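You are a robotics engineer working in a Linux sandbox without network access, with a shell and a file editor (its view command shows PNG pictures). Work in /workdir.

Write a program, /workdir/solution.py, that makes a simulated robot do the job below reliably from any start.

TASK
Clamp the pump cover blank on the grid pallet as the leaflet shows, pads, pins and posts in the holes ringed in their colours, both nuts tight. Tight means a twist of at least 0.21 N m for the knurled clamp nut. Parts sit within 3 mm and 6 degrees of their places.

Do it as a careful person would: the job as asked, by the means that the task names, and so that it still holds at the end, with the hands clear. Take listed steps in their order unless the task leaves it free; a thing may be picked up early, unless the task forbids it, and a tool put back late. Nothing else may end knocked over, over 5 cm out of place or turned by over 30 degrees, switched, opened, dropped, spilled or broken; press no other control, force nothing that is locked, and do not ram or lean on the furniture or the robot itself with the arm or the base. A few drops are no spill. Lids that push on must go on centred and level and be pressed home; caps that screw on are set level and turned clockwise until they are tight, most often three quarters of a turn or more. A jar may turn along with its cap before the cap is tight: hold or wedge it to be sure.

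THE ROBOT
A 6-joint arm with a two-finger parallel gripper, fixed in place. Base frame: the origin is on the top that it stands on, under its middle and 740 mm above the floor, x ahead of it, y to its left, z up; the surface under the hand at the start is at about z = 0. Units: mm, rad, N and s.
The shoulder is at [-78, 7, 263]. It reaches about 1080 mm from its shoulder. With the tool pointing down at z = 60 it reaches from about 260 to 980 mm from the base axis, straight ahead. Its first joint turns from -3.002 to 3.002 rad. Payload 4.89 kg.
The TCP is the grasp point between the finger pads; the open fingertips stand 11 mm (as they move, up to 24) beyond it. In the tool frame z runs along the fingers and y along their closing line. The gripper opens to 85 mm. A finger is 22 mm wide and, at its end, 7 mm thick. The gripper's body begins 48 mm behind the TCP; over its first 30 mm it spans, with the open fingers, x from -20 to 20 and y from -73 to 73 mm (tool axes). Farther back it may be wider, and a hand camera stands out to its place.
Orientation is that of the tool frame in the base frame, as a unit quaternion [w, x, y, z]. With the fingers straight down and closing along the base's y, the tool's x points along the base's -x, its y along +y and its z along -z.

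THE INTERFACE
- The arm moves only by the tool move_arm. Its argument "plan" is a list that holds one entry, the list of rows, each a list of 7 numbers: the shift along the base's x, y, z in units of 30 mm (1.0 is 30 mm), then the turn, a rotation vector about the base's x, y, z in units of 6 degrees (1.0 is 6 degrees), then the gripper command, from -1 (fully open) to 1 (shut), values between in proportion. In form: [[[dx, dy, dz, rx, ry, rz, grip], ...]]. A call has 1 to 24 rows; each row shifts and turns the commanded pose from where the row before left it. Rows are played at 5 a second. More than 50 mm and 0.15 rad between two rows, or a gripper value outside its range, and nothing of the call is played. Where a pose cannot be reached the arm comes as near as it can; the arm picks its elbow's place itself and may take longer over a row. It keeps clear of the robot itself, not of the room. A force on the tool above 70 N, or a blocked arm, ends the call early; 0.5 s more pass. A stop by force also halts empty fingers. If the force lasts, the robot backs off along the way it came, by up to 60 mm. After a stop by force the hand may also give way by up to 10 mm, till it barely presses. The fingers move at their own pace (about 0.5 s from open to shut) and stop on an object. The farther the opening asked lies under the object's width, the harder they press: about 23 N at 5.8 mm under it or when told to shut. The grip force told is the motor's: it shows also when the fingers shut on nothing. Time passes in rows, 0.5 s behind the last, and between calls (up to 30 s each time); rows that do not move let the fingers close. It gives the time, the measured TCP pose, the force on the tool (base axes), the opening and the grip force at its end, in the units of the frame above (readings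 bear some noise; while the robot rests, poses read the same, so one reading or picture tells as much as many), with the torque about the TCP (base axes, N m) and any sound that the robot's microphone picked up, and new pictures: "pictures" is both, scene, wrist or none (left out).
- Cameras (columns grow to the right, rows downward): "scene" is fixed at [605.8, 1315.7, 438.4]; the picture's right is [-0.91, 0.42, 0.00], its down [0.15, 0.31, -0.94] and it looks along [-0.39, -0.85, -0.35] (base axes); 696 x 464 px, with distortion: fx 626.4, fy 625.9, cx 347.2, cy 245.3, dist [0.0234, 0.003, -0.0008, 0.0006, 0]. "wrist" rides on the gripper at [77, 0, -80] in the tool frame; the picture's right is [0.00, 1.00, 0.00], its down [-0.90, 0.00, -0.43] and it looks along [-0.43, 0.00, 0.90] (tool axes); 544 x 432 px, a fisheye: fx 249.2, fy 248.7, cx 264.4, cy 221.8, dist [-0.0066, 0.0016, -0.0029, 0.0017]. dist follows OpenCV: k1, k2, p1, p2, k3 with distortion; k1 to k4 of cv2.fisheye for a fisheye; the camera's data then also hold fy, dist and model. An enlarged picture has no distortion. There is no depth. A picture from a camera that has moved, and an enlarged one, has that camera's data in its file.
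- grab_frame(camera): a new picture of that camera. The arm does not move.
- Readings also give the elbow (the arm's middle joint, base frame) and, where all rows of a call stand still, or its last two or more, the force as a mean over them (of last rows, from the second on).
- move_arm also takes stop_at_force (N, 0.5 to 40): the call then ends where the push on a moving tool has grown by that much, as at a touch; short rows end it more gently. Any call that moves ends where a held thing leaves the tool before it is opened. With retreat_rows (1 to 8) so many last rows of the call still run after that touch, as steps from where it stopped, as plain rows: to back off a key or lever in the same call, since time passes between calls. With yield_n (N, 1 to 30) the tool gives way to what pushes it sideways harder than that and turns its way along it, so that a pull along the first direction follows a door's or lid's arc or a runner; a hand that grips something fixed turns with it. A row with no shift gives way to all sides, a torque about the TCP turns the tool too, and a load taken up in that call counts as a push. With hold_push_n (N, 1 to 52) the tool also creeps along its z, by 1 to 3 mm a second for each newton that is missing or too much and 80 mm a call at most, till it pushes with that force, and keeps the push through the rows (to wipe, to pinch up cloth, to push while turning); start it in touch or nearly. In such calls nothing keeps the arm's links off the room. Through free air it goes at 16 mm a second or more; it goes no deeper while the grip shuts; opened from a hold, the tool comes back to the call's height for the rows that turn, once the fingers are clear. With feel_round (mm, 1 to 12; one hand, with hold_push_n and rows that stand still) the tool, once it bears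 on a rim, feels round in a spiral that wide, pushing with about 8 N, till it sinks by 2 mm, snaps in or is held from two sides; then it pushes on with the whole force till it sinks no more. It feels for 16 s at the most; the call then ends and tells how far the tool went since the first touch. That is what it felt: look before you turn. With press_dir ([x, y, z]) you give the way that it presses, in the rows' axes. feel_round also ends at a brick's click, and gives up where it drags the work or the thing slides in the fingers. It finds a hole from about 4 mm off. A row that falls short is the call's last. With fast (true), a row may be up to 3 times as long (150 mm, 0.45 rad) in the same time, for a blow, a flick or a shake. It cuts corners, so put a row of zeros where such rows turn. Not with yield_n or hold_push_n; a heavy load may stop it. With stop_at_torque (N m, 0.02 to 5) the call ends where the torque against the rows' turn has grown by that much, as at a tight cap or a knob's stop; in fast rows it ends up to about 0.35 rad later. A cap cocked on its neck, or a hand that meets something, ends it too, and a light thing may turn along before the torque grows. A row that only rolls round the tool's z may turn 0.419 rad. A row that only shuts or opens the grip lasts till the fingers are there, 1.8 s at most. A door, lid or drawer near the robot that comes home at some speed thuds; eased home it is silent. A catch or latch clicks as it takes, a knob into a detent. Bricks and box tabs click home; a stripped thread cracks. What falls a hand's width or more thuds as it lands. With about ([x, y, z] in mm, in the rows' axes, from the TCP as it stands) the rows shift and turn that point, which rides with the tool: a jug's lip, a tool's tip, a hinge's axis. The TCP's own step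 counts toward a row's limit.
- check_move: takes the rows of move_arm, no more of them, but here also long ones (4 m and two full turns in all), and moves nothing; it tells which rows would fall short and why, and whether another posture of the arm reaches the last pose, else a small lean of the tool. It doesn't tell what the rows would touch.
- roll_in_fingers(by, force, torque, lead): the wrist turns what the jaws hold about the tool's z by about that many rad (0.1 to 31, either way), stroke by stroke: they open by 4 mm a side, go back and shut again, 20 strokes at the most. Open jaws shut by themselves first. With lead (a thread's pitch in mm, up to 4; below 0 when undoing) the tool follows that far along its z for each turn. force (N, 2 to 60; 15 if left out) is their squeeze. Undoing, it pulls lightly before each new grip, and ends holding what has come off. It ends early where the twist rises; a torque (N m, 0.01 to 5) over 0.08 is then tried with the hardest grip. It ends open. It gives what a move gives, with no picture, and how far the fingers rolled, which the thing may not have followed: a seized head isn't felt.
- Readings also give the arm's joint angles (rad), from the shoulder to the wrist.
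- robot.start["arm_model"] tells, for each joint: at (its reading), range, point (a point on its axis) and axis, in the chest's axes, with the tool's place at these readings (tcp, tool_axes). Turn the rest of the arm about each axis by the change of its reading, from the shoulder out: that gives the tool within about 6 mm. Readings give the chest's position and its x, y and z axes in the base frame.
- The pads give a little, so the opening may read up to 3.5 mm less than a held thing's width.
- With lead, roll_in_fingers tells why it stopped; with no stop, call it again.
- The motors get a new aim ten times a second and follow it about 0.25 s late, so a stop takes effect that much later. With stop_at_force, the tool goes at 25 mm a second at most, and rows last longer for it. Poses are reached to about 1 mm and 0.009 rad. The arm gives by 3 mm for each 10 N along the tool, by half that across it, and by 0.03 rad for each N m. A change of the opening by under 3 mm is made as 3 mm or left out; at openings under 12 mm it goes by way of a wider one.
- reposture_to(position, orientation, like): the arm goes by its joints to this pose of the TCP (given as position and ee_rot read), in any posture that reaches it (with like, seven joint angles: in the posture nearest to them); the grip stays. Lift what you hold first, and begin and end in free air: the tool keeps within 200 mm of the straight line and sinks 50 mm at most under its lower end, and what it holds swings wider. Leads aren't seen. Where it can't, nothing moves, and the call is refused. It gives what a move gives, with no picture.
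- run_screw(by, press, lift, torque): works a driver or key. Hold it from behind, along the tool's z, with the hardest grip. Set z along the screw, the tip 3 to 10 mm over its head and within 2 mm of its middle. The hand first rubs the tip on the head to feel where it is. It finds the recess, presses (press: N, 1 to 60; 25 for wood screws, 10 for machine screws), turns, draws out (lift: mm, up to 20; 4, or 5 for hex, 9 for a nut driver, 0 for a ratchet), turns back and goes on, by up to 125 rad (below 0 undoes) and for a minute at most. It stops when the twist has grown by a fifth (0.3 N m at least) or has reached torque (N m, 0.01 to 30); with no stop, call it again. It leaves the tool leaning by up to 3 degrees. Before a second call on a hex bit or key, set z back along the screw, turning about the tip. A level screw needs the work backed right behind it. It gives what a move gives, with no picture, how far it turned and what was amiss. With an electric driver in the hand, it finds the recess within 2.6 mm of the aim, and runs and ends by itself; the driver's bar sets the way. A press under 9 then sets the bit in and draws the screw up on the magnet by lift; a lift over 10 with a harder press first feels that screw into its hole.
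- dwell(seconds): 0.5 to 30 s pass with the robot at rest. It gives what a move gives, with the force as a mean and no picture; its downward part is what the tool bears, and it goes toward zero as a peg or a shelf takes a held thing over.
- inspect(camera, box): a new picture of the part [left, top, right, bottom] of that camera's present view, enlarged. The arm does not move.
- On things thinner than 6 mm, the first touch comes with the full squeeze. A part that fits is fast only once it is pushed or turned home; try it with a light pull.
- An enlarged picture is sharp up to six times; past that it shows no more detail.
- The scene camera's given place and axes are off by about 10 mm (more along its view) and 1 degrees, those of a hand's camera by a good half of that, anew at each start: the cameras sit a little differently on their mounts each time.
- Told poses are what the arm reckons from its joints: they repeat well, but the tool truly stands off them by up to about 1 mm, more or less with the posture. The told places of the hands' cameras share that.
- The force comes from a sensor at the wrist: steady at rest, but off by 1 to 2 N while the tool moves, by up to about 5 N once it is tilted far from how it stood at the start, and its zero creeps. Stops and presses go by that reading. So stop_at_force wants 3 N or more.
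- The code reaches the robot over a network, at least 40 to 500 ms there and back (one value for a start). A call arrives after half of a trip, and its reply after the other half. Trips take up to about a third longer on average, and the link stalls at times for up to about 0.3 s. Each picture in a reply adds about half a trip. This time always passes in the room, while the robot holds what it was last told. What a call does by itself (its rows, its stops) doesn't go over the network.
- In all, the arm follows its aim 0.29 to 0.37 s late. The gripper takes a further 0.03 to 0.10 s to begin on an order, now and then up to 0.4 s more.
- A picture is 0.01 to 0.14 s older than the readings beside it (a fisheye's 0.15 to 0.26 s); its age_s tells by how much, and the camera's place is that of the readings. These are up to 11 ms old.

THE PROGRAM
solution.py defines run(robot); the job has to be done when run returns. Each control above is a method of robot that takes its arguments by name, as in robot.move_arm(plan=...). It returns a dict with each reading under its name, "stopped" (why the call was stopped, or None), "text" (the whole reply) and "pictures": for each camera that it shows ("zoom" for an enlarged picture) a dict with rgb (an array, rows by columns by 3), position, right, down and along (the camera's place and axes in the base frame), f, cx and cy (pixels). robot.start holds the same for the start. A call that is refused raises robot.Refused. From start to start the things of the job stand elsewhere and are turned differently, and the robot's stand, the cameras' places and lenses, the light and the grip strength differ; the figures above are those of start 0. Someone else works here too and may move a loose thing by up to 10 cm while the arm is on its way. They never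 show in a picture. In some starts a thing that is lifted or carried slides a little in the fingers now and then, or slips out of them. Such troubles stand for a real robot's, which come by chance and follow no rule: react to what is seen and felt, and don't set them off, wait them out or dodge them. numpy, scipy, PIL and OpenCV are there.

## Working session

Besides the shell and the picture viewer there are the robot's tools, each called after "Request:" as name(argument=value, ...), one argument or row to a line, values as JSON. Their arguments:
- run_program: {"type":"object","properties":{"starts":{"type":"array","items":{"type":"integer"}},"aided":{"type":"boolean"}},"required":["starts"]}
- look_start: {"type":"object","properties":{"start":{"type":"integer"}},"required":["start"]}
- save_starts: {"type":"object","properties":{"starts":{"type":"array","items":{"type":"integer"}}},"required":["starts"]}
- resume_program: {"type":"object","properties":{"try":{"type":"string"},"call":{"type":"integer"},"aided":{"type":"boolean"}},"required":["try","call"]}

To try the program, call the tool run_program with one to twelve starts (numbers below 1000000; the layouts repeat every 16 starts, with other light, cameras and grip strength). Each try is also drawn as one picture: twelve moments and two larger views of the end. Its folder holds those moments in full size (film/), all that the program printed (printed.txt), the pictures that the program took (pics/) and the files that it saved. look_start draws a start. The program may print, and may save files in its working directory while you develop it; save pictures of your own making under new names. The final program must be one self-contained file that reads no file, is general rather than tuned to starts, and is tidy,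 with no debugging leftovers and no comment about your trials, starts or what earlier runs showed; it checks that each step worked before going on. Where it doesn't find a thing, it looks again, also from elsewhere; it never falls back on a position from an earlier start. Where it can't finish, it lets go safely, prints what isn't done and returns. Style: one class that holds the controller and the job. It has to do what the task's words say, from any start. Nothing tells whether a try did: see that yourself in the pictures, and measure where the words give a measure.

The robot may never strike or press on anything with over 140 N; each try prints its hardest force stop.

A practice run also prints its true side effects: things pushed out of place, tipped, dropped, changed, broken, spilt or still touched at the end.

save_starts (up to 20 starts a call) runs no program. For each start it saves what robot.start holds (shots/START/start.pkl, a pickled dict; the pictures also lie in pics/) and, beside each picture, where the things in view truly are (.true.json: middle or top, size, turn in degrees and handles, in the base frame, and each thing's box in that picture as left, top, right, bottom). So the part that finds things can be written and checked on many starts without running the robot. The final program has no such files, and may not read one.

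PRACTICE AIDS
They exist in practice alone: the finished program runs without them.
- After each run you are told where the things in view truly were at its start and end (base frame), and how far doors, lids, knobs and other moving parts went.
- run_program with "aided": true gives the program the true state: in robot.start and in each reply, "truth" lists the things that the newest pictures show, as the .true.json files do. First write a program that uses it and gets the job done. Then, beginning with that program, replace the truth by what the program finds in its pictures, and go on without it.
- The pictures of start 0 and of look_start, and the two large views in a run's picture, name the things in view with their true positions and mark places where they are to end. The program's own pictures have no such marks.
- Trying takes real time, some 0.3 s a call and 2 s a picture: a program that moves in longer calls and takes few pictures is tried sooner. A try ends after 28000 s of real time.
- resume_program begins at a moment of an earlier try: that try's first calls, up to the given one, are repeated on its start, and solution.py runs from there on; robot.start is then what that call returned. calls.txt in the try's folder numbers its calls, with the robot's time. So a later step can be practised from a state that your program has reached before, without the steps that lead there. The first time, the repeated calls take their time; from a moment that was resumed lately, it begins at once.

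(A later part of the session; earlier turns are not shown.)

```bash
cd /workdir && ls && cat build.sh && cat dev_solution.py && cat tracer.py && cat tr.sh && wc -l src/*.py
```

```text
__pycache__
bound.pkl
build.sh
cal.pkl
cal1.py
dev.py
dev_solution.py
devlib.py
ed.py
feat.pkl
job.py
kin.py
lay.png
layouts.pkl
m_scene0.png
m_scene1.png
m_wrist0.png
m_wrist1.png
meas.py
pics
prepall.py
probe_an.py
runs
shots
showlog.py
showrun.py
solution.py
src
start0
t.png
t2.png
t3.py
t4.py
t_cal.py
t_cal2.py
t_dim.py
t_ex.py
t_feat.py
t_feat2.py
t_feat3.py
t_grip.py
t_plan.py
t_scan.py
t_slide.py
tr.sh
tracer.py
vis0.py
#!/bin/sh
cd /workdir && cat src/*.py > job.py && python3 -c "import job" && wc -l job.py
import sys
sys.path.insert(0,'/workdir')
import tracer
def run(robot):
    tracer.Traced(robot).go()
"""dev: traced job"""
from dev import *
import traceback
np.set_printoptions(precision=2,suppress=True,linewidth=200)
class Traced(job.PalletJob):
    def __init__(s,robot):
        s.f=open('trace.txt','w',buffering=1); s.depth=0; s.log=[]; s.t0=time.time()
        super().__init__(Spy(robot))
    def say(s,*a): print(f"[{s.robot.calls:4d} {s.reading['time']:6.0f}s {time.time()-s.t0:4.0f}r]"+'  '*s.depth,*a,file=s.f)
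    def err(s,t):
        T=[x for x in (s.robot.truth or []) if NAMES.get(x['name'])==t.kind]
        if not T or t.pose is None: return ''
        m=s.middle(t); x=min(T,key=lambda x:np.linalg.norm(np.array(x['centre'])-m))
        return f"err {m-np.array(x['centre'])} tilt {x.get('tilt')}"
    def make_view(s,picture):
        v=super().make_view(picture)
        s.log.append(dict(pic=picture,tool=s.tool,measured=s.measured,opening=s.reading['width'],tag=s.robot.calls,fix=s.camera_fix,truth=s.robot.truth,things=[(t.kind,t.pose,t.seat is not None,t is s.held) for t in s.things]))
        return v
    def fit(s,thing,views,*a,**k):
        b=thing.pose; m=super().fit(thing,views,*a,**k)
        if s.inside in('look_again','shows_in','check_pallet','examine_seat'):
            s.say(f'fit {thing.kind} pic{len(s.log)-1} m={m:.2f} moved',thing.pose[:3,3]-b[:3,3],np.degrees(s.turn_between(b,thing.pose)),s.err(thing))
        return m
    def touch(s,pose,force):
        r=super().touch(pose,force); s.say('touch',r,'left',s.tool[:3,3]-pose[:3,3],'F',s.reading['contact_force'],'w',s.reading['width'],(s.reading['stopped'] or '')[:70].split(':')[-1].replace(' the force on the tool changed by as much as was ask','')); return r
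    def feel_round(s):
        b=s.tool; super().feel_round(); s.say('feel',s.tool[:3,3]-b[:3,3],s.reading['stopped'] or '')
    def check_grip(s,v):
        g=s.held.grip; old,s.inside=s.inside,None; r=super().check_grip(v); s.inside=old
        s.say('SLID' if r else 'grip',(s.held.grip-g)[:3,3],np.degrees(s.turn_between(g,s.held.grip)),s.err(s.held)); return r
    def note(s,r):
        super().note(r)
        if False or hasattr(s,'robot') and ('rolled' in r['text'] or (r.get('stopped') and 'as much as was asked' not in r['stopped'] and 'it sank' not in r['stopped'])): s.say('TEXT',s.tool[:3,3],r['width'],[l[:250] for l in r['text'].split('\n') if 'roll' in l or 'stop' in l or 'sound' in l])
        return r
    def set_opening(s,o):
        super().set_opening(o)
        if o==0: s.say('shut w',s.reading['width'],'lean',np.degrees(np.arccos(min(1,-s.tool[2,2]))).round(),'at',s.tool[:3,3])
    def add(s,t):
        n=len(s.things); super().add(t)
        if len(s.things)>n: s.say('add',t.kind,s.middle(t),s.err(t))
    def accepted(s,poses):
        r=super().accepted(poses)
        if not r: s.say('refused way to',poses[-1][:3,3])
        return r
    inside=None
    quick=False
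    def seats(s): return [x for x in super().seats() if not(s.quick and x[0]=='nut')]
    def go(s,f=None):
        try: (f or s.run)()
        except BaseException: traceback.print_exc(file=s.f); raise
        finally:
            s.say('end'); pickle.dump(s.log,open('log.pkl','wb'))
def wrap(name,quiet=False):
    f=getattr(job.PalletJob,name)
    def g(s,*a,**k):
        if not quiet: s.say(name,*[x if isinstance(x,str) else getattr(x,'kind','') for x in a]); s.depth+=1
        old,s.inside=s.inside,name
        try:
            r=f(s,*a,**k)
            if name=='tighten': s.say('z',s.tool[:3,3],[l[:200] for l in s.reading['text'].split('\n') if 'roll' in l or 'stop' in l])
            return r
        except Exception as e:
            if not getattr(e,'told',0): s.say('!!',name,repr(e)[:300]); e.told=1
            raise
        finally:
            s.inside=old
            if not quiet: s.depth-=1
    setattr(Traced,name,g)
for n in 'find_pallet find_leaflet measure_pallet search examine examine_seat mount set_aside recover tighten check_nuts'.split(): wrap(n)
for n in 'look_again shows_in check_pallet scan pick lower_onto'.split(): wrap(n,True)
#!/bin/sh
# short trace summary
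for d in /workdir/runs/$1*; do echo "== $(basename $d) $(tail -1 $d/trace.txt | cut -c1-22)"; grep -E '!!|SLID|TEXT.*(left|slip|force|block)|refused|Error|examine|set_aside|recover' $d/trace.txt | cut -c1-${2:-170} | head -${3:-14}; done
   74 src/00_head.py
  161 src/10_geometry.py
  211 src/20_arm.py
   98 src/30_camera.py
   99 src/40_fit.py
  287 src/50_detect.py
  277 src/60_handle.py
  108 src/70_job.py
    3 src/99_tail.py
 1318 total
```

```bash
cd /workdir && cat src/00_head.py src/10_geometry.py src/20_arm.py src/30_camera.py
```

```text
"""Clamps the pump cover blank on the grid pallet, step by step as the leaflet shows.

All things are found with the hand camera, by fitting their outlines to the edges in its pictures.
Poses are 4 x 4 matrices in the base frame (mm). A part's frame lies in the middle of its foot.
"""
from itertools import product
from types import SimpleNamespace as Record

import cv2
import numpy as np
from scipy.ndimage import gaussian_filter1d
from scipy.optimize import least_squares
from scipy.spatial.transform import Rotation

UP = np.array([0.0, 0.0, 1.0])

# The arm: its shoulder, its links, and the joint ranges in which it keeps off its own mast.
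SHOULDER = np.array([60.0, 0.0, 263.0])
UPPER_ARM, FOREARM, SIDE_STEP, WRIST, HAND = 425.0, 392.0, 134.0, 100.0, 242.3
JOINTS_LOW = np.array([-1.82, -0.60, 0.25, -1.00, 0.35, -2.95])
JOINTS_HIGH = np.array([2.40, 1.80, 2.76, 4.60, 2.80, 2.95])
FULL_OPENING = 85.0
BACK_OFF = 70.0  # how far from a part the hand stops for a last look
FLOOR = 45.0  # what lies on the table is crossed at least this high, known or not
HOVER = 100.0  # how high a part's foot is when it comes over the pallet
DETOUR = 3.0  # the cost of setting a part down to take it afresh

# The pallet's frame has x along its grid of holes and y away from its red stripe.
PITCH, DECK = 35.0, 18.0
RINGS = {"pad": [(-1, 1), (-1, -1), (1, 0)], "pin": [(0, 1), (1, -1)], "post": [(-3, 0), (3, 0)]}
STUDS, STUD_TOP = (-70.0, 70.0), 84.0
PEGS = tuple(RINGS)
ROUND = PEGS + ("washer", "nut")
THINGS = {"pad": 3, "pin": 2, "blank": 1, "post": 2, "arm": 2, "washer": 2, "nut": 2, "holder": 1}

# The parts in the leaflet's order. width: where the fingers take it; tips: how high over its foot they
# end; seat: the height of its foot when it is home; entry: how far it goes in on the way there.
PARTS = {
    "pad": Record(width=20, tips=15.5, seat=6, entry=12),
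    "pin": Record(width=16, tips=15.5, seat=6, entry=12),
    "blank": Record(width=40, tips=16, seat=38, entry=16),
    "post": Record(width=18, tips=23, seat=6, entry=12),
    "arm": Record(width=22, tips=3, seat=50, entry=34),
    "washer": Record(width=22, tips=2.3, seat=66, entry=18),
    "nut": Record(width=30, tips=3, seat=76, entry=8),
}
NUT_TORQUE, THREAD_LEAD = 0.3, 1.25

# Colours are complex numbers, log(red / green) + j log(green / blue); a hue is the angle of one.
HUES = {"pad": 1.29, "nut": 1.08, "pin": 0.17, "post": 3.96}
TABLE_COLOUR = 0.12 + 0.12j

# How far a fit may move a thing that rests on a known surface: mm along x, y, z, then rad about them.
RESTING = (10, 10, 0.3, 0.001, 0.001, 0.2)
FREE = (10, 10, 10, 0.3, 0.3, 0.3)


class PalletJob:
    """The controller and the job."""

    def __init__(self, robot):
        self.robot = robot
        self.shapes = self.make_shapes()
        self.things = [self.thing("stand", np.eye(4))]
        self.pallet = None
        self.held = None
        self.lost = None
        self.refuted = []
        self.mounts = []
        self.camera_fix = np.eye(4)
        self.opening = FULL_OPENING
        self.note(robot.start)
        self.make_view(robot.start["pictures"]["wrist"])

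    # ------------------------------------------------------------------ geometry

    @staticmethod
    def pose(shift=(0, 0, 0), turn=(0, 0, 0)):
        """The pose with this origin and this rotation vector."""
        pose = np.eye(4)
        pose[:3, :3] = Rotation.from_rotvec(turn).as_matrix()
        pose[:3, 3] = shift
        return pose

    @staticmethod
    def carry(pose, points):
        """Points of a pose's frame in the outer frame; a stack of poses gives a stack of results."""
        if pose.ndim == 2:
            return points @ pose[:3, :3].T + pose[:3, 3]
        return points @ pose[:, :3, :3].transpose(0, 2, 1) + pose[:, None, :3, 3]

    @staticmethod
    def shifted(pose, shift):
        moved = pose.copy()
        moved[..., :3, 3] += shift
        return moved

    @staticmethod
    def turn_between(start, end):
        return Rotation.from_matrix(end[:3, :3] @ start[:3, :3].T).as_rotvec()

    def hand_down(self, place, yaw, lean=0.0):
        """A tool pose that points down, turned by yaw and leaned about its closing line."""
        return self.pose(place, yaw * UP) @ self.pose(turn=(0, np.pi + lean, 0))

    @staticmethod
    def outline(corners, radius, spacing=2.0):
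        """Points and outward normals round a convex polygon (anticlockwise) grown by radius."""
        corners = np.array(corners, float).reshape(-1, 2)
        sides = np.roll(corners, -1, axis=0) - corners
        facing = np.arctan2(-sides[:, 0], sides[:, 1])
        points, angles = [], []
        for corner, side, before, after in zip(corners, sides, np.roll(facing, 1), facing):
            sweep = (after - before) % (2 * np.pi) or 2 * np.pi
            count = max(round(sweep * radius / spacing), 24 * (len(corners) == 1))
            arc = before + sweep * (np.arange(count) + 0.5) / max(count, 1)
            count = round(np.linalg.norm(side) / spacing)
            along = (np.arange(count) + 0.5) / max(count, 1)
            points += [np.tile(corner, (len(arc), 1)), corner + along[:, None] * side]
            angles += [arc, np.full(count, after)]
        angles = np.concatenate(angles)
        normals = np.c_[np.cos(angles), np.sin(angles)]
        return np.vstack(points) + radius * normals, normals

    def prism(self, outline, low, high):
        """A convex solid: its outline and heights, and the planes that bound it."""
        points, normals = outline
        sides = np.unique(np.c_[normals, 0 * points[:, 0], (points * normals).sum(1)].round(4), axis=0)
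        planes = np.vstack([sides, [0, 0, 1, high], [0, 0, -1, -low]])
        corners = np.vstack([np.c_[points, np.full(len(points), z)] for z in (low, high)])
        return Record(points=points, normals=normals, low=low, high=high, planes=planes, corners=corners)

    def cylinder(self, radius, low, high, x=0.0, y=0.0):
        return self.prism(self.outline([x, y], radius), low, high)

    def block(self, xs, ys, zs, radius=0.0, spacing=3.0):
        left, right, near, far = xs[0] + radius, xs[1] - radius, ys[0] + radius, ys[1] - radius
        corners = [(left, near), (right, near), (right, far), (left, far)]
        return self.prism(self.outline(corners, radius, spacing), *zs)

    def make_shapes(self):
        """Every kind of thing as convex solids, with the holes and rings on them as marks."""
        cylinder, block = self.cylinder, self.block

        def shape(solids, marks=(), berth=1.0, **more):
            corners = np.vstack([solid.corners for solid in solids])
            middle = (corners.min(0) + corners.max(0)) / 2
            size = np.linalg.norm(corners - middle, axis=1).max()
            return Record(solids=solids, marks=marks, berth=berth, corners=corners, middle=middle,
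                          size=size, **more)

        def ring(radius, z, x=0.0, y=0.0):
            return cylinder(radius, z, z, x, y)

        deck = [ring(5.15, DECK, i * PITCH, j * PITCH) for i in range(-3, 4) for j in (-1, 0, 1)
                if (abs(i), j) != (2, 0)]
        deck += [ring(9.3, DECK, i * PITCH, j * PITCH) for places in RINGS.values() for i, j in places]
        deck += [block((-115, 115), (-53.6, -47.2), (DECK, DECK))]
        arm = self.outline([(-40, -11), (26, -11), (40, -6), (40, 6), (26, 11), (-40, 11)], 0)
        wedge = self.outline([(-96.5, 0), (96.5, 0), (38.5, 265)], 0, 10)
        return {
            "stand": shape([block((-150, 150), (-213, 128), (60, 100), spacing=50),
                            cylinder(115, 0, 60), cylinder(80, 100, 330, *SHOULDER[:2])], berth=8),
            "leaflet": shape([self.prism(wedge, -210, 210)], berth=12),
            "pallet": shape([block((-124.5, 124.5), (-57.5, 51.5), (0.5, DECK), 5)]
                            + [cylinder(4, DECK, STUD_TOP, x) for x in STUDS], deck, face=DECK),
            "holder": shape([block((-85, 85), (-45, 45), (0, 17), 5)],
                            [ring(5.4, 17, x, y) for x in (-60, -20, 20, 60) for y in (-22, 22)], face=17),
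            "pad": shape([cylinder(4.9, 1, 12.6), cylinder(9.9, 12.6, 31.9)], face=31.9),
            "pin": shape([cylinder(4.8, 1, 12.6), cylinder(7.95, 12.6, 29.9), cylinder(3.95, 29.9, 46.5)],
                         face=29.9),
            "post": shape([cylinder(4.85, 1, 12.5), cylinder(8.95, 12.5, 43.9), cylinder(3.5, 43.9, 50.5)],
                          face=43.9),
            "blank": shape([block((-45, 45), (-48, 48), (0, 11.8), 8), cylinder(19.85, 11.8, 33.9)],
                           [ring(10.8, 33.9), ring(4.2, 11.8, 0, 35), ring(4.2, 11.8, 35, -35)], face=11.8),
            "arm": shape([self.prism(arm, 0, 16)], [ring(4.6, 16, 6), ring(4.1, 16, -29)], face=16),
            "washer": shape([cylinder(10.9, 0, 9.7)], [ring(4.4, 9.7)], face=9.7),
            "nut": shape([cylinder(15, 3, 13.5)], [ring(4.3, 13.5)], face=13.5),
        }

    @staticmethod
    def thing(kind, pose, views=()):
        """A thing in the room. views fix its pose where it does not simply rest; seat is set once it is home."""
        return Record(kind=kind, pose=pose, views=list(views), seat=None)

    def middle(self, thing):
        return self.carry(thing.pose, self.shapes[thing.kind].middle)

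    def distance(self, thing, points):
        """How far the points are from a thing; negative inside it."""
        local = self.carry(np.linalg.inv(thing.pose), points)
        nearest = np.full(points.shape[:-1], np.inf)
        for solid in self.shapes[thing.kind].solids:
            beyond = local @ solid.planes[:, :3].T - solid.planes[:, 3]
            aside, along = beyond[..., :-2].max(-1), beyond[..., -2:].max(-1)
            outside = np.hypot(aside.clip(0), along.clip(0))
            nearest = np.minimum(nearest, outside + np.maximum(aside, along).clip(max=0))
        return nearest

    @staticmethod
    def hidden(solids, points, eye, grown=-0.15):
        """Which points have one of the solids between them and the eye."""
        hidden = np.zeros(len(points), bool)
        for solid in solids:
            gap = solid.planes[:, 3] + grown - points @ solid.planes[:, :3].T
            rate = (eye - points) @ solid.planes[:, :3].T
            leaving = rate > -1e-9
            share = gap / np.where(leaving, rate.clip(1e-9), rate)
            hidden |= np.where(leaving, 0, share).max(1) < np.where(leaving, share, 1).min(1)
        return hidden

    def contour(self, kind, pose, eye):
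        """Points and tangents of the edges that a thing shows to the eye, and which of them are marks."""
        shape = self.shapes[kind]
        eye = self.carry(np.linalg.inv(pose), eye)
        rims, points, tangents = [], [], []
        for solid in shape.solids:
            facing = ((eye[:2] - solid.points) * solid.normals).sum(1)
            front = facing > 0
            for z, face_seen in (solid.low, eye[2] < solid.low), (solid.high, eye[2] > solid.high):
                rims.append((solid.points[front | face_seen], solid.normals[front | face_seen], z))
            for i in np.flatnonzero(front != np.roll(front, 1)):
                if solid.normals[i] @ solid.normals[i - 1] > 0.9:
                    z = np.arange(solid.low + 1, solid.high - 0.5, 2.0)
                    grazed = solid.points[i if abs(facing[i]) < abs(facing[i - 1]) else i - 1]
                    points.append(np.c_[np.tile(grazed, (len(z), 1)), z])
                    tangents.append(np.tile(UP, (len(z), 1)))
        for rim, normals, z in rims + [(mark.points, mark.normals, mark.high) for mark in shape.marks]:
            points.append(np.c_[rim, np.full(len(rim), z)])
            tangents.append(np.c_[-normals[:, 1], normals[:, 0], np.zeros(len(rim))])
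        points, tangents = np.vstack(points), np.vstack(tangents)
        shown = ~self.hidden(shape.solids, points, eye)
        marks = np.arange(len(points))[::-1] < sum(len(mark.points) for mark in shape.marks)
        return self.carry(pose, points[shown]), tangents[shown] @ pose[:3, :3].T, marks[shown]

    # ------------------------------------------------------------------ the arm and its room

    @staticmethod
    def joints(tools):
        """The joint angles for a stack of tool poses; not a number where there are none."""
        x, y, z = (tools[:, :3, i] for i in range(3))
        wrist = tools[:, :3, 3] - HAND * z - SHOULDER
        with np.errstate(invalid="ignore", divide="ignore"):
            pan = np.arctan2(wrist[:, 1], wrist[:, 0]) - np.arcsin(SIDE_STEP / np.hypot(*wrist[:, :2].T))
            ahead = np.c_[np.cos(pan), np.sin(pan), 0 * pan]
            left = np.cross(UP, ahead)
            back = np.cross(left, z)
            back /= np.linalg.norm(back, axis=1, keepdims=True)
            out, up = ((wrist + WRIST * back) * ahead).sum(1), (wrist + WRIST * back)[:, 2]
            elbow = np.arccos((out ** 2 + up ** 2 - UPPER_ARM ** 2 - FOREARM ** 2) / (2 * UPPER_ARM * FOREARM))
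        lift = np.arctan2(out, up) - np.arctan2(FOREARM * np.sin(elbow), UPPER_ARM + FOREARM * np.cos(elbow))
        pitch = lift + elbow + np.arctan2(-back[:, 2], -(back * ahead).sum(1))
        swing = np.arccos((z * left).sum(1).clip(-1, 1))
        return np.c_[pan, lift, elbow, pitch, swing, np.arctan2(-(y * back).sum(1), (x * back).sum(1))]

    @staticmethod
    def posture(joints):
        """The tool poses for a stack of joint angles, with the places of the arm's links."""
        pan, lift, elbow, pitch, swing, roll = joints.T[:, :, None]
        ahead = np.hstack([np.cos(pan), np.sin(pan), 0 * pan])
        left = np.cross(UP, ahead)
        bend = SHOULDER + UPPER_ARM * (np.sin(lift) * ahead + np.cos(lift) * UP)
        forearm = bend + FOREARM * (np.sin(lift + elbow) * ahead + np.cos(lift + elbow) * UP)
        back = -np.cos(pitch - lift - elbow) * ahead - np.sin(pitch - lift - elbow) * UP
        wrist = forearm + SIDE_STEP * left - WRIST * back
        z = np.cos(swing) * left + np.sin(swing) * np.cross(back, left)
        x = np.cos(roll) * back + np.sin(roll) * np.cross(z, back)
        tools = np.tile(np.eye(4), (len(joints), 1, 1))
        tools[:, :3] = np.stack([x, np.cross(z, x), z, wrist + HAND * z], axis=2)
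        links = [wrist, wrist + 0.5 * WRIST * back, wrist + WRIST * back, forearm + 0.5 * SIDE_STEP * left]
        links += [forearm + share * (bend - forearm) for share in (0, 0.2, 0.4)]
        return Record(tools=tools, links=np.stack(links, axis=1), left=left, bend=bend)

    @staticmethod
    def fingertip(opening):
        """How far the fingertips stand beyond the TCP at this opening."""
        return 11 + 57.15 * (np.sqrt(1 - (opening / 114.3 - 0.094) ** 2) - 0.76)

    def hand_balls(self, opening):
        """The hand as balls (x, y, z, radius) in the tool frame."""
        tip, half = self.fingertip(opening), opening / 2
        balls = [(0, 0, z, 42) for z in (-115, -150, -190)]
        balls += [(0, 0, -70, 24), (84, 0, -88, 27), (50, 0, -105, 20), (-42, 0, -86, 22), (-42, 0, -105, 22)]
        for side in -1, 1:
            balls += [(x, side * (half + 3.5), tip - z, 3.7) for x in (-8, -3, 3, 8) for z in (3.2, 9, 15)]
            balls += [(x, side * (half + 7), tip - z, 7.5) for x in (-4, 4) for z in (23, 33)]
            balls += [(x, side * (half + 14), tip - z, 14.5) for x in (-6, 6) for z in (50, 66)]
            balls += [(0, side * (half / 2 + 14), -75, 24)]
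        return np.array(balls)

    def room(self, tools, opening, ignore=(), load=None, floor=0.0):
        """The least gap (mm, up to 30) round the arm at each tool pose; negative where it cannot be.

        load holds points of a carried part in the tool frame.
        """
        joints = self.joints(tools)
        valid = ((joints > JOINTS_LOW) & (joints < JOINTS_HIGH)).all(1)
        room = np.full(len(tools), -100.0)
        if not valid.any():
            return room
        arm, balls = self.posture(joints[valid]), self.hand_balls(opening)
        if load is not None:
            balls = np.vstack([balls, np.c_[load, np.full(len(load), 2.0)]])
        centres = np.concatenate([self.carry(tools[valid], balls[:, :3]), arm.links], axis=1)
        radii = np.r_[balls[:, 3], np.full(arm.links.shape[1], 60.0)]
        heights = centres[..., 2] - radii - floor
        gaps = np.minimum(30.0, np.where(radii < 5, 4 * heights, heights) - 4)
        for thing in self.things:
            if not any(thing is other for other in (self.held, *ignore)):
                shape = self.shapes[thing.kind]
                middle = self.carry(thing.pose, shape.middle)
                near = np.linalg.norm(centres - middle, axis=2) < shape.size + radii + shape.berth + 30
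                gap = self.distance(thing, centres[near]) - radii[np.nonzero(near)[1]] - shape.berth
                gaps[near] = np.minimum(gaps[near], gap)
        for start, end in ((SHOULDER + 0 * arm.left, SHOULDER + 160 * arm.left),
                           (SHOULDER + 138 * arm.left, arm.bend + 138 * arm.left)):
            link, offsets = (end - start)[:, None], centres[:, :len(balls) + 1] - start[:, None]
            share = ((offsets * link).sum(2) / (link ** 2).sum(2)).clip(0, 1)
            gap = np.linalg.norm(offsets - share[..., None] * link, axis=2) - radii[:len(balls) + 1] - 75
            gaps[:, :len(balls) + 1] = np.minimum(gaps[:, :len(balls) + 1], gap)
        room[valid] = gaps.min(1)
        return room

    def room_along(self, starts, shifts, opening, ignore=(), load=None):
        """The least room on straight moves that begin at a stack of tool poses."""
        steps = int(np.linalg.norm(shifts, axis=-1).max() / 15) + 2
        room = np.full(len(starts), 30.0)
        for share in np.linspace(0, 1, steps):
            free = room > -5
            moved = self.shifted(starts, share * shifts)[free]
            room[free] = np.minimum(room[free], self.room(moved, opening, ignore, load))
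        return room

    def load_points(self, kind, grip):
        """A sparse set of points on a part that sits in the hand at the pose grip."""
        corners = self.shapes[kind].corners
        return self.carry(grip, corners[::len(corners) // 40 + 1])

    def effort(self, tools, start=None):
        """How far the joints have to turn to get to each tool pose."""
        start = self.joints((self.tool if start is None else start)[None])
        return np.nan_to_num(abs(self.joints(tools) - start) @ [2, 1, 1, 1, 1, 0.5], nan=20)

    # ------------------------------------------------------------------ moving

    def note(self, reading):
        """Takes over a reading of the robot."""
        w, x, y, z = reading["ee_rot"]
        self.reading = reading
        self.measured = self.pose(reading["position"], Rotation.from_quat([x, y, z, w]).as_rotvec())
        self.put_tool(self.measured)
        return reading

    def put_tool(self, pose):
        self.tool = pose
        if self.held:
            self.held.pose = pose @ self.held.grip

    def arrived(self, goal):
        """Whether the tool is at the goal. A reading is noisier than a move, so one that agrees is passed over."""
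        miss = np.linalg.norm(self.measured[:3, 3] - goal[:3, 3]) + 100 * np.linalg.norm(self.turn_between(self.measured, goal))
        if miss < 2.5:
            self.put_tool(goal)
        return miss < 9

    def row(self, shift=(0, 0, 0), turn=(0, 0, 0)):
        grip = 1 - 2 * self.opening / FULL_OPENING
        return [float(value) for value in (*np.divide(shift, 30), *np.degrees(turn) / 6, grip)]

    def rows(self, poses, step):
        """The rows that lead from where the tool is through the poses, in steps of at most step mm."""
        rows = []
        for start, end in zip([self.tool, *poses], poses):
            shift, turn = end[:3, 3] - start[:3, 3], self.turn_between(start, end)
            count = int(max(np.linalg.norm(shift) / step, np.linalg.norm(turn) / 0.14)) + 1
            rows += [self.row(shift / count, turn / count)] * count
        return rows

    def play(self, rows, **options):
        """Plays rows and tells whether a stop ended them early."""
        for first in range(0, len(rows), 24):
            if self.note(self.robot.move_arm(plan=[rows[first:first + 24]], **options))["stopped"]:
                return True
        return False

    def move(self, *poses, step=45.0):
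        """Goes through the poses in free air and checks that the tool has arrived."""
        if self.play(self.rows(poses, step) + [self.row()]) or not self.arrived(poses[-1]):
            raise RuntimeError(f"a move ended early: {self.reading['stopped'] or 'out of reach'}")

    def touch(self, goal, force):
        """Goes slowly toward a pose and tells whether the tool met something on the way."""
        return self.play(self.rows([goal], 3.0), stop_at_force=force) or not self.arrived(goal)

    def set_opening(self, opening):
        self.opening = float(min(opening, FULL_OPENING))
        self.play([self.row()] * 5)

    def accepted(self, poses):
        """Asks the robot whether it can go through the poses without meeting itself."""
        poses = [poses[i] for i in np.unique(np.linspace(0, len(poses) - 1, 24).round().astype(int))]
        rows = [self.row(end[:3, 3] - start[:3, 3], self.turn_between(start, end))
                for start, end in zip([self.tool, *poses], poses)]
        return "would fall short" not in self.robot.check_move(plan=[rows])["text"]

    def sweep(self, start, end):
        """The tool poses on the way from start to end with all joints turning evenly."""
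        first, last = self.joints(np.array([start, end]))
        if np.isnan(first + last).any():
            return None
        count = int(max(np.linalg.norm(end[:3, 3] - start[:3, 3]) / 25, abs(last - first).max() / 0.1)) + 1
        return self.posture(np.linspace(first, last, count + 1)[1:]).tools

    def route(self, goal, then=()):
        """A free way to the goal, or None: back off, cross over, come in. then is to follow it."""
        load = self.held and self.load_points(self.held.kind, self.held.grip)
        opening = self.reading["width"]
        ends = self.room(np.array([self.tool, goal]), opening, load=load)
        asked = 0
        for lifts in sorted(product((0, 60, 130, 220, 320), repeat=2), key=sum):
            for slant in 0, 1, 2:
                out, over = (self.shifted(end, lift * (UP - slant * (UP + end[:3, 2])))
                             for end, lift in zip((self.tool, goal), lifts))
                legs = [self.sweep(self.tool, out), self.sweep(out, over), self.sweep(over, goal)]
                if any(leg is None for leg in legs):
                    continue
                first, middle, last = (self.room(leg, opening, load=load, floor=floor).min()
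                                       for leg, floor in zip(legs, (0, FLOOR, 0)))
                if first > min(ends[0] - 1, 5) and middle > 10 and last > np.clip(ends[1] - 1, 0, 5):
                    way = list(np.vstack(legs))
                    if self.accepted(way + list(then)):
                        return way
                    asked += 1
                    if asked == 2:
                        return None
        return None

    def travel(self, goals, then=lambda index: ()):
        """Goes to the first of the goals that has a free way to it, and gives its index."""
        for index, goal in enumerate(goals[:24]):
            way = self.route(goal, then(index))
            if way is not None:
                self.move(*way)
                return index
        raise RuntimeError("no free way leads there")

    # ------------------------------------------------------------------ taking pictures

    @staticmethod
    def squared(pose):
        """The nearest pose with truly square axes."""
        u, _, v = np.linalg.svd(pose[:3, :3])
        return np.vstack([np.c_[u @ v, pose[:3, 3]], [0, 0, 0, 1]])

    def make_view(self, picture):
        """A picture with its camera's data, as log brightness and two log colour ratios.

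        The camera's told place is steadier than a reading, so the tool's pose is taken from it.
        """
        told = self.squared(np.array([picture[key] for key in ("right", "down", "along", "position")]).T)
        self.mounts.append(np.linalg.inv(self.measured) @ told)
        self.camera_mount = self.squared(np.mean(self.mounts, axis=0))
        self.put_tool(told @ np.linalg.inv(self.camera_mount))
        logs = np.log(cv2.GaussianBlur(picture["rgb"].astype(np.float32), (0, 0), 0.8) + 12)
        image = np.dstack([logs.mean(2), logs[..., 0] - logs[..., 1], logs[..., 1] - logs[..., 2]])
        return Record(image=image, told=told, camera=told @ self.camera_fix, lens=picture, tool=self.tool,
                      opening=self.reading["width"])

    def project(self, view, points):
        """The pixels at which points appear in a view."""
        local = self.carry(np.linalg.inv(view.camera), points)
        lens = view.lens
        if lens.get("model") == "fisheye":
            aside = np.hypot(local[..., :1], local[..., 1:2]).clip(1e-9)
            angle = np.arctan2(aside, local[..., 2:]).clip(max=1.4)
            scale = angle * np.polyval([*lens["dist"][3::-1], 1], angle ** 2) / aside
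        else:
            scale = 1 / local[..., 2:].clip(1e-3)
        return local[..., :2] * scale * [lens["f"], lens.get("fy", lens["f"])] + [lens["cx"], lens["cy"]]

    def hand_solids(self, opening):
        tip, half = self.fingertip(opening), opening / 2
        solids = [self.block((-25, 25), (-half - 30, half + 30), (-200, -45), spacing=50)]
        for side in -1, 1:
            solids.append(self.block((-11, 11), sorted((side * half, side * (half + 12))), (-60, tip), spacing=9))
            solids.append(self.block((-20, 20), sorted((side * (half + 2), side * (half + 30))), (-60, tip - 38),
                                     spacing=20))
        return solids

    def visible(self, view, points, ignore=()):
        """Which points lie in the picture with neither the hand nor a known thing in front of them."""
        pixels, eye = self.project(view, points), view.camera[:3, 3]
        shown = ((pixels > 4) & (pixels < np.array(view.image.shape[1::-1]) - 5)).all(1)
        screens = [(view.tool, self.hand_solids(view.opening))]
        screens += [(thing.pose, self.shapes[thing.kind].solids) for thing in self.things
                    if not any(thing is other for other in ignore)]
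        for pose, solids in screens:
            inverse = np.linalg.inv(pose)
            shown[shown] = ~self.hidden(solids, self.carry(inverse, points[shown]), self.carry(inverse, eye))
        return shown

    def wide_view(self):
        return self.make_view(self.robot.grab_frame(camera="wrist")["pictures"]["wrist"])

    def close_view(self, point, radius):
        """An enlarged picture of what lies within radius of a point."""
        lens = self.robot.start["pictures"]["wrist"]
        whole = Record(camera=self.tool @ self.camera_mount @ self.camera_fix, lens=lens)
        size = np.array(lens["rgb"].shape[1::-1])
        half = lens["f"] * np.arctan(radius / np.linalg.norm(point - whole.camera[:3, 3]))
        half = int(np.clip(half, 46, 150))
        left, top = (self.project(whole, point) - half).clip(0, size - 2 * half).astype(int).tolist()
        box = [left, top, left + 2 * half, top + 2 * half]
        return self.make_view(self.robot.inspect(camera="wrist", box=box)["pictures"]["zoom"])

    def look_at(self, point, distance, radius, slant=0.0, bearing=None, yaw=None):
        """Brings the camera to that distance from a point and takes a close view of it.

        It looks as nearly as it can at the given slant from straight down, toward the given bearing,
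        and with the tool at the given yaw.
        """
        yaws = np.arange(12) * np.pi / 6
        leans = [(0.0, 0.0)] + list(product((0.2, 0.4, 0.6, 0.8), yaws))
        tools, costs = [], []
        for lean, toward in leans:
            tilt = self.pose(turn=lean * np.array([np.sin(toward), -np.cos(toward), 0]))
            cost = 10 * abs(lean - slant) + (0 if bearing is None else 4 * (1 - np.cos(toward - bearing)))
            for spin in yaws:
                tools.append(tilt @ self.hand_down((0, 0, 0), spin))
                costs.append(cost + (0 if yaw is None else 6 * (1 - np.cos(spin - yaw))))
        tools = np.array(tools)
        ray = np.array([-0.1, 0, 0.995])
        tools[:, :3, 3] = point - tools[:, :3, :3] @ (self.camera_mount[:3, 3] + distance * ray)
        eyes = (tools @ self.camera_mount)[:, :3, 3]
        usable = self.room(tools, self.reading["width"]) > 15
        for thing in self.things:
            if thing.kind in ("stand", "leaflet"):
                inverse = np.linalg.inv(thing.pose)
                usable &= ~self.hidden(self.shapes[thing.kind].solids, self.carry(inverse, eyes),
                                       self.carry(inverse, point), grown=0)
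        order = np.argsort(costs + 0.5 * self.effort(tools))
        self.travel(tools[order[usable[order]]])
        return self.close_view(point, radius)
```

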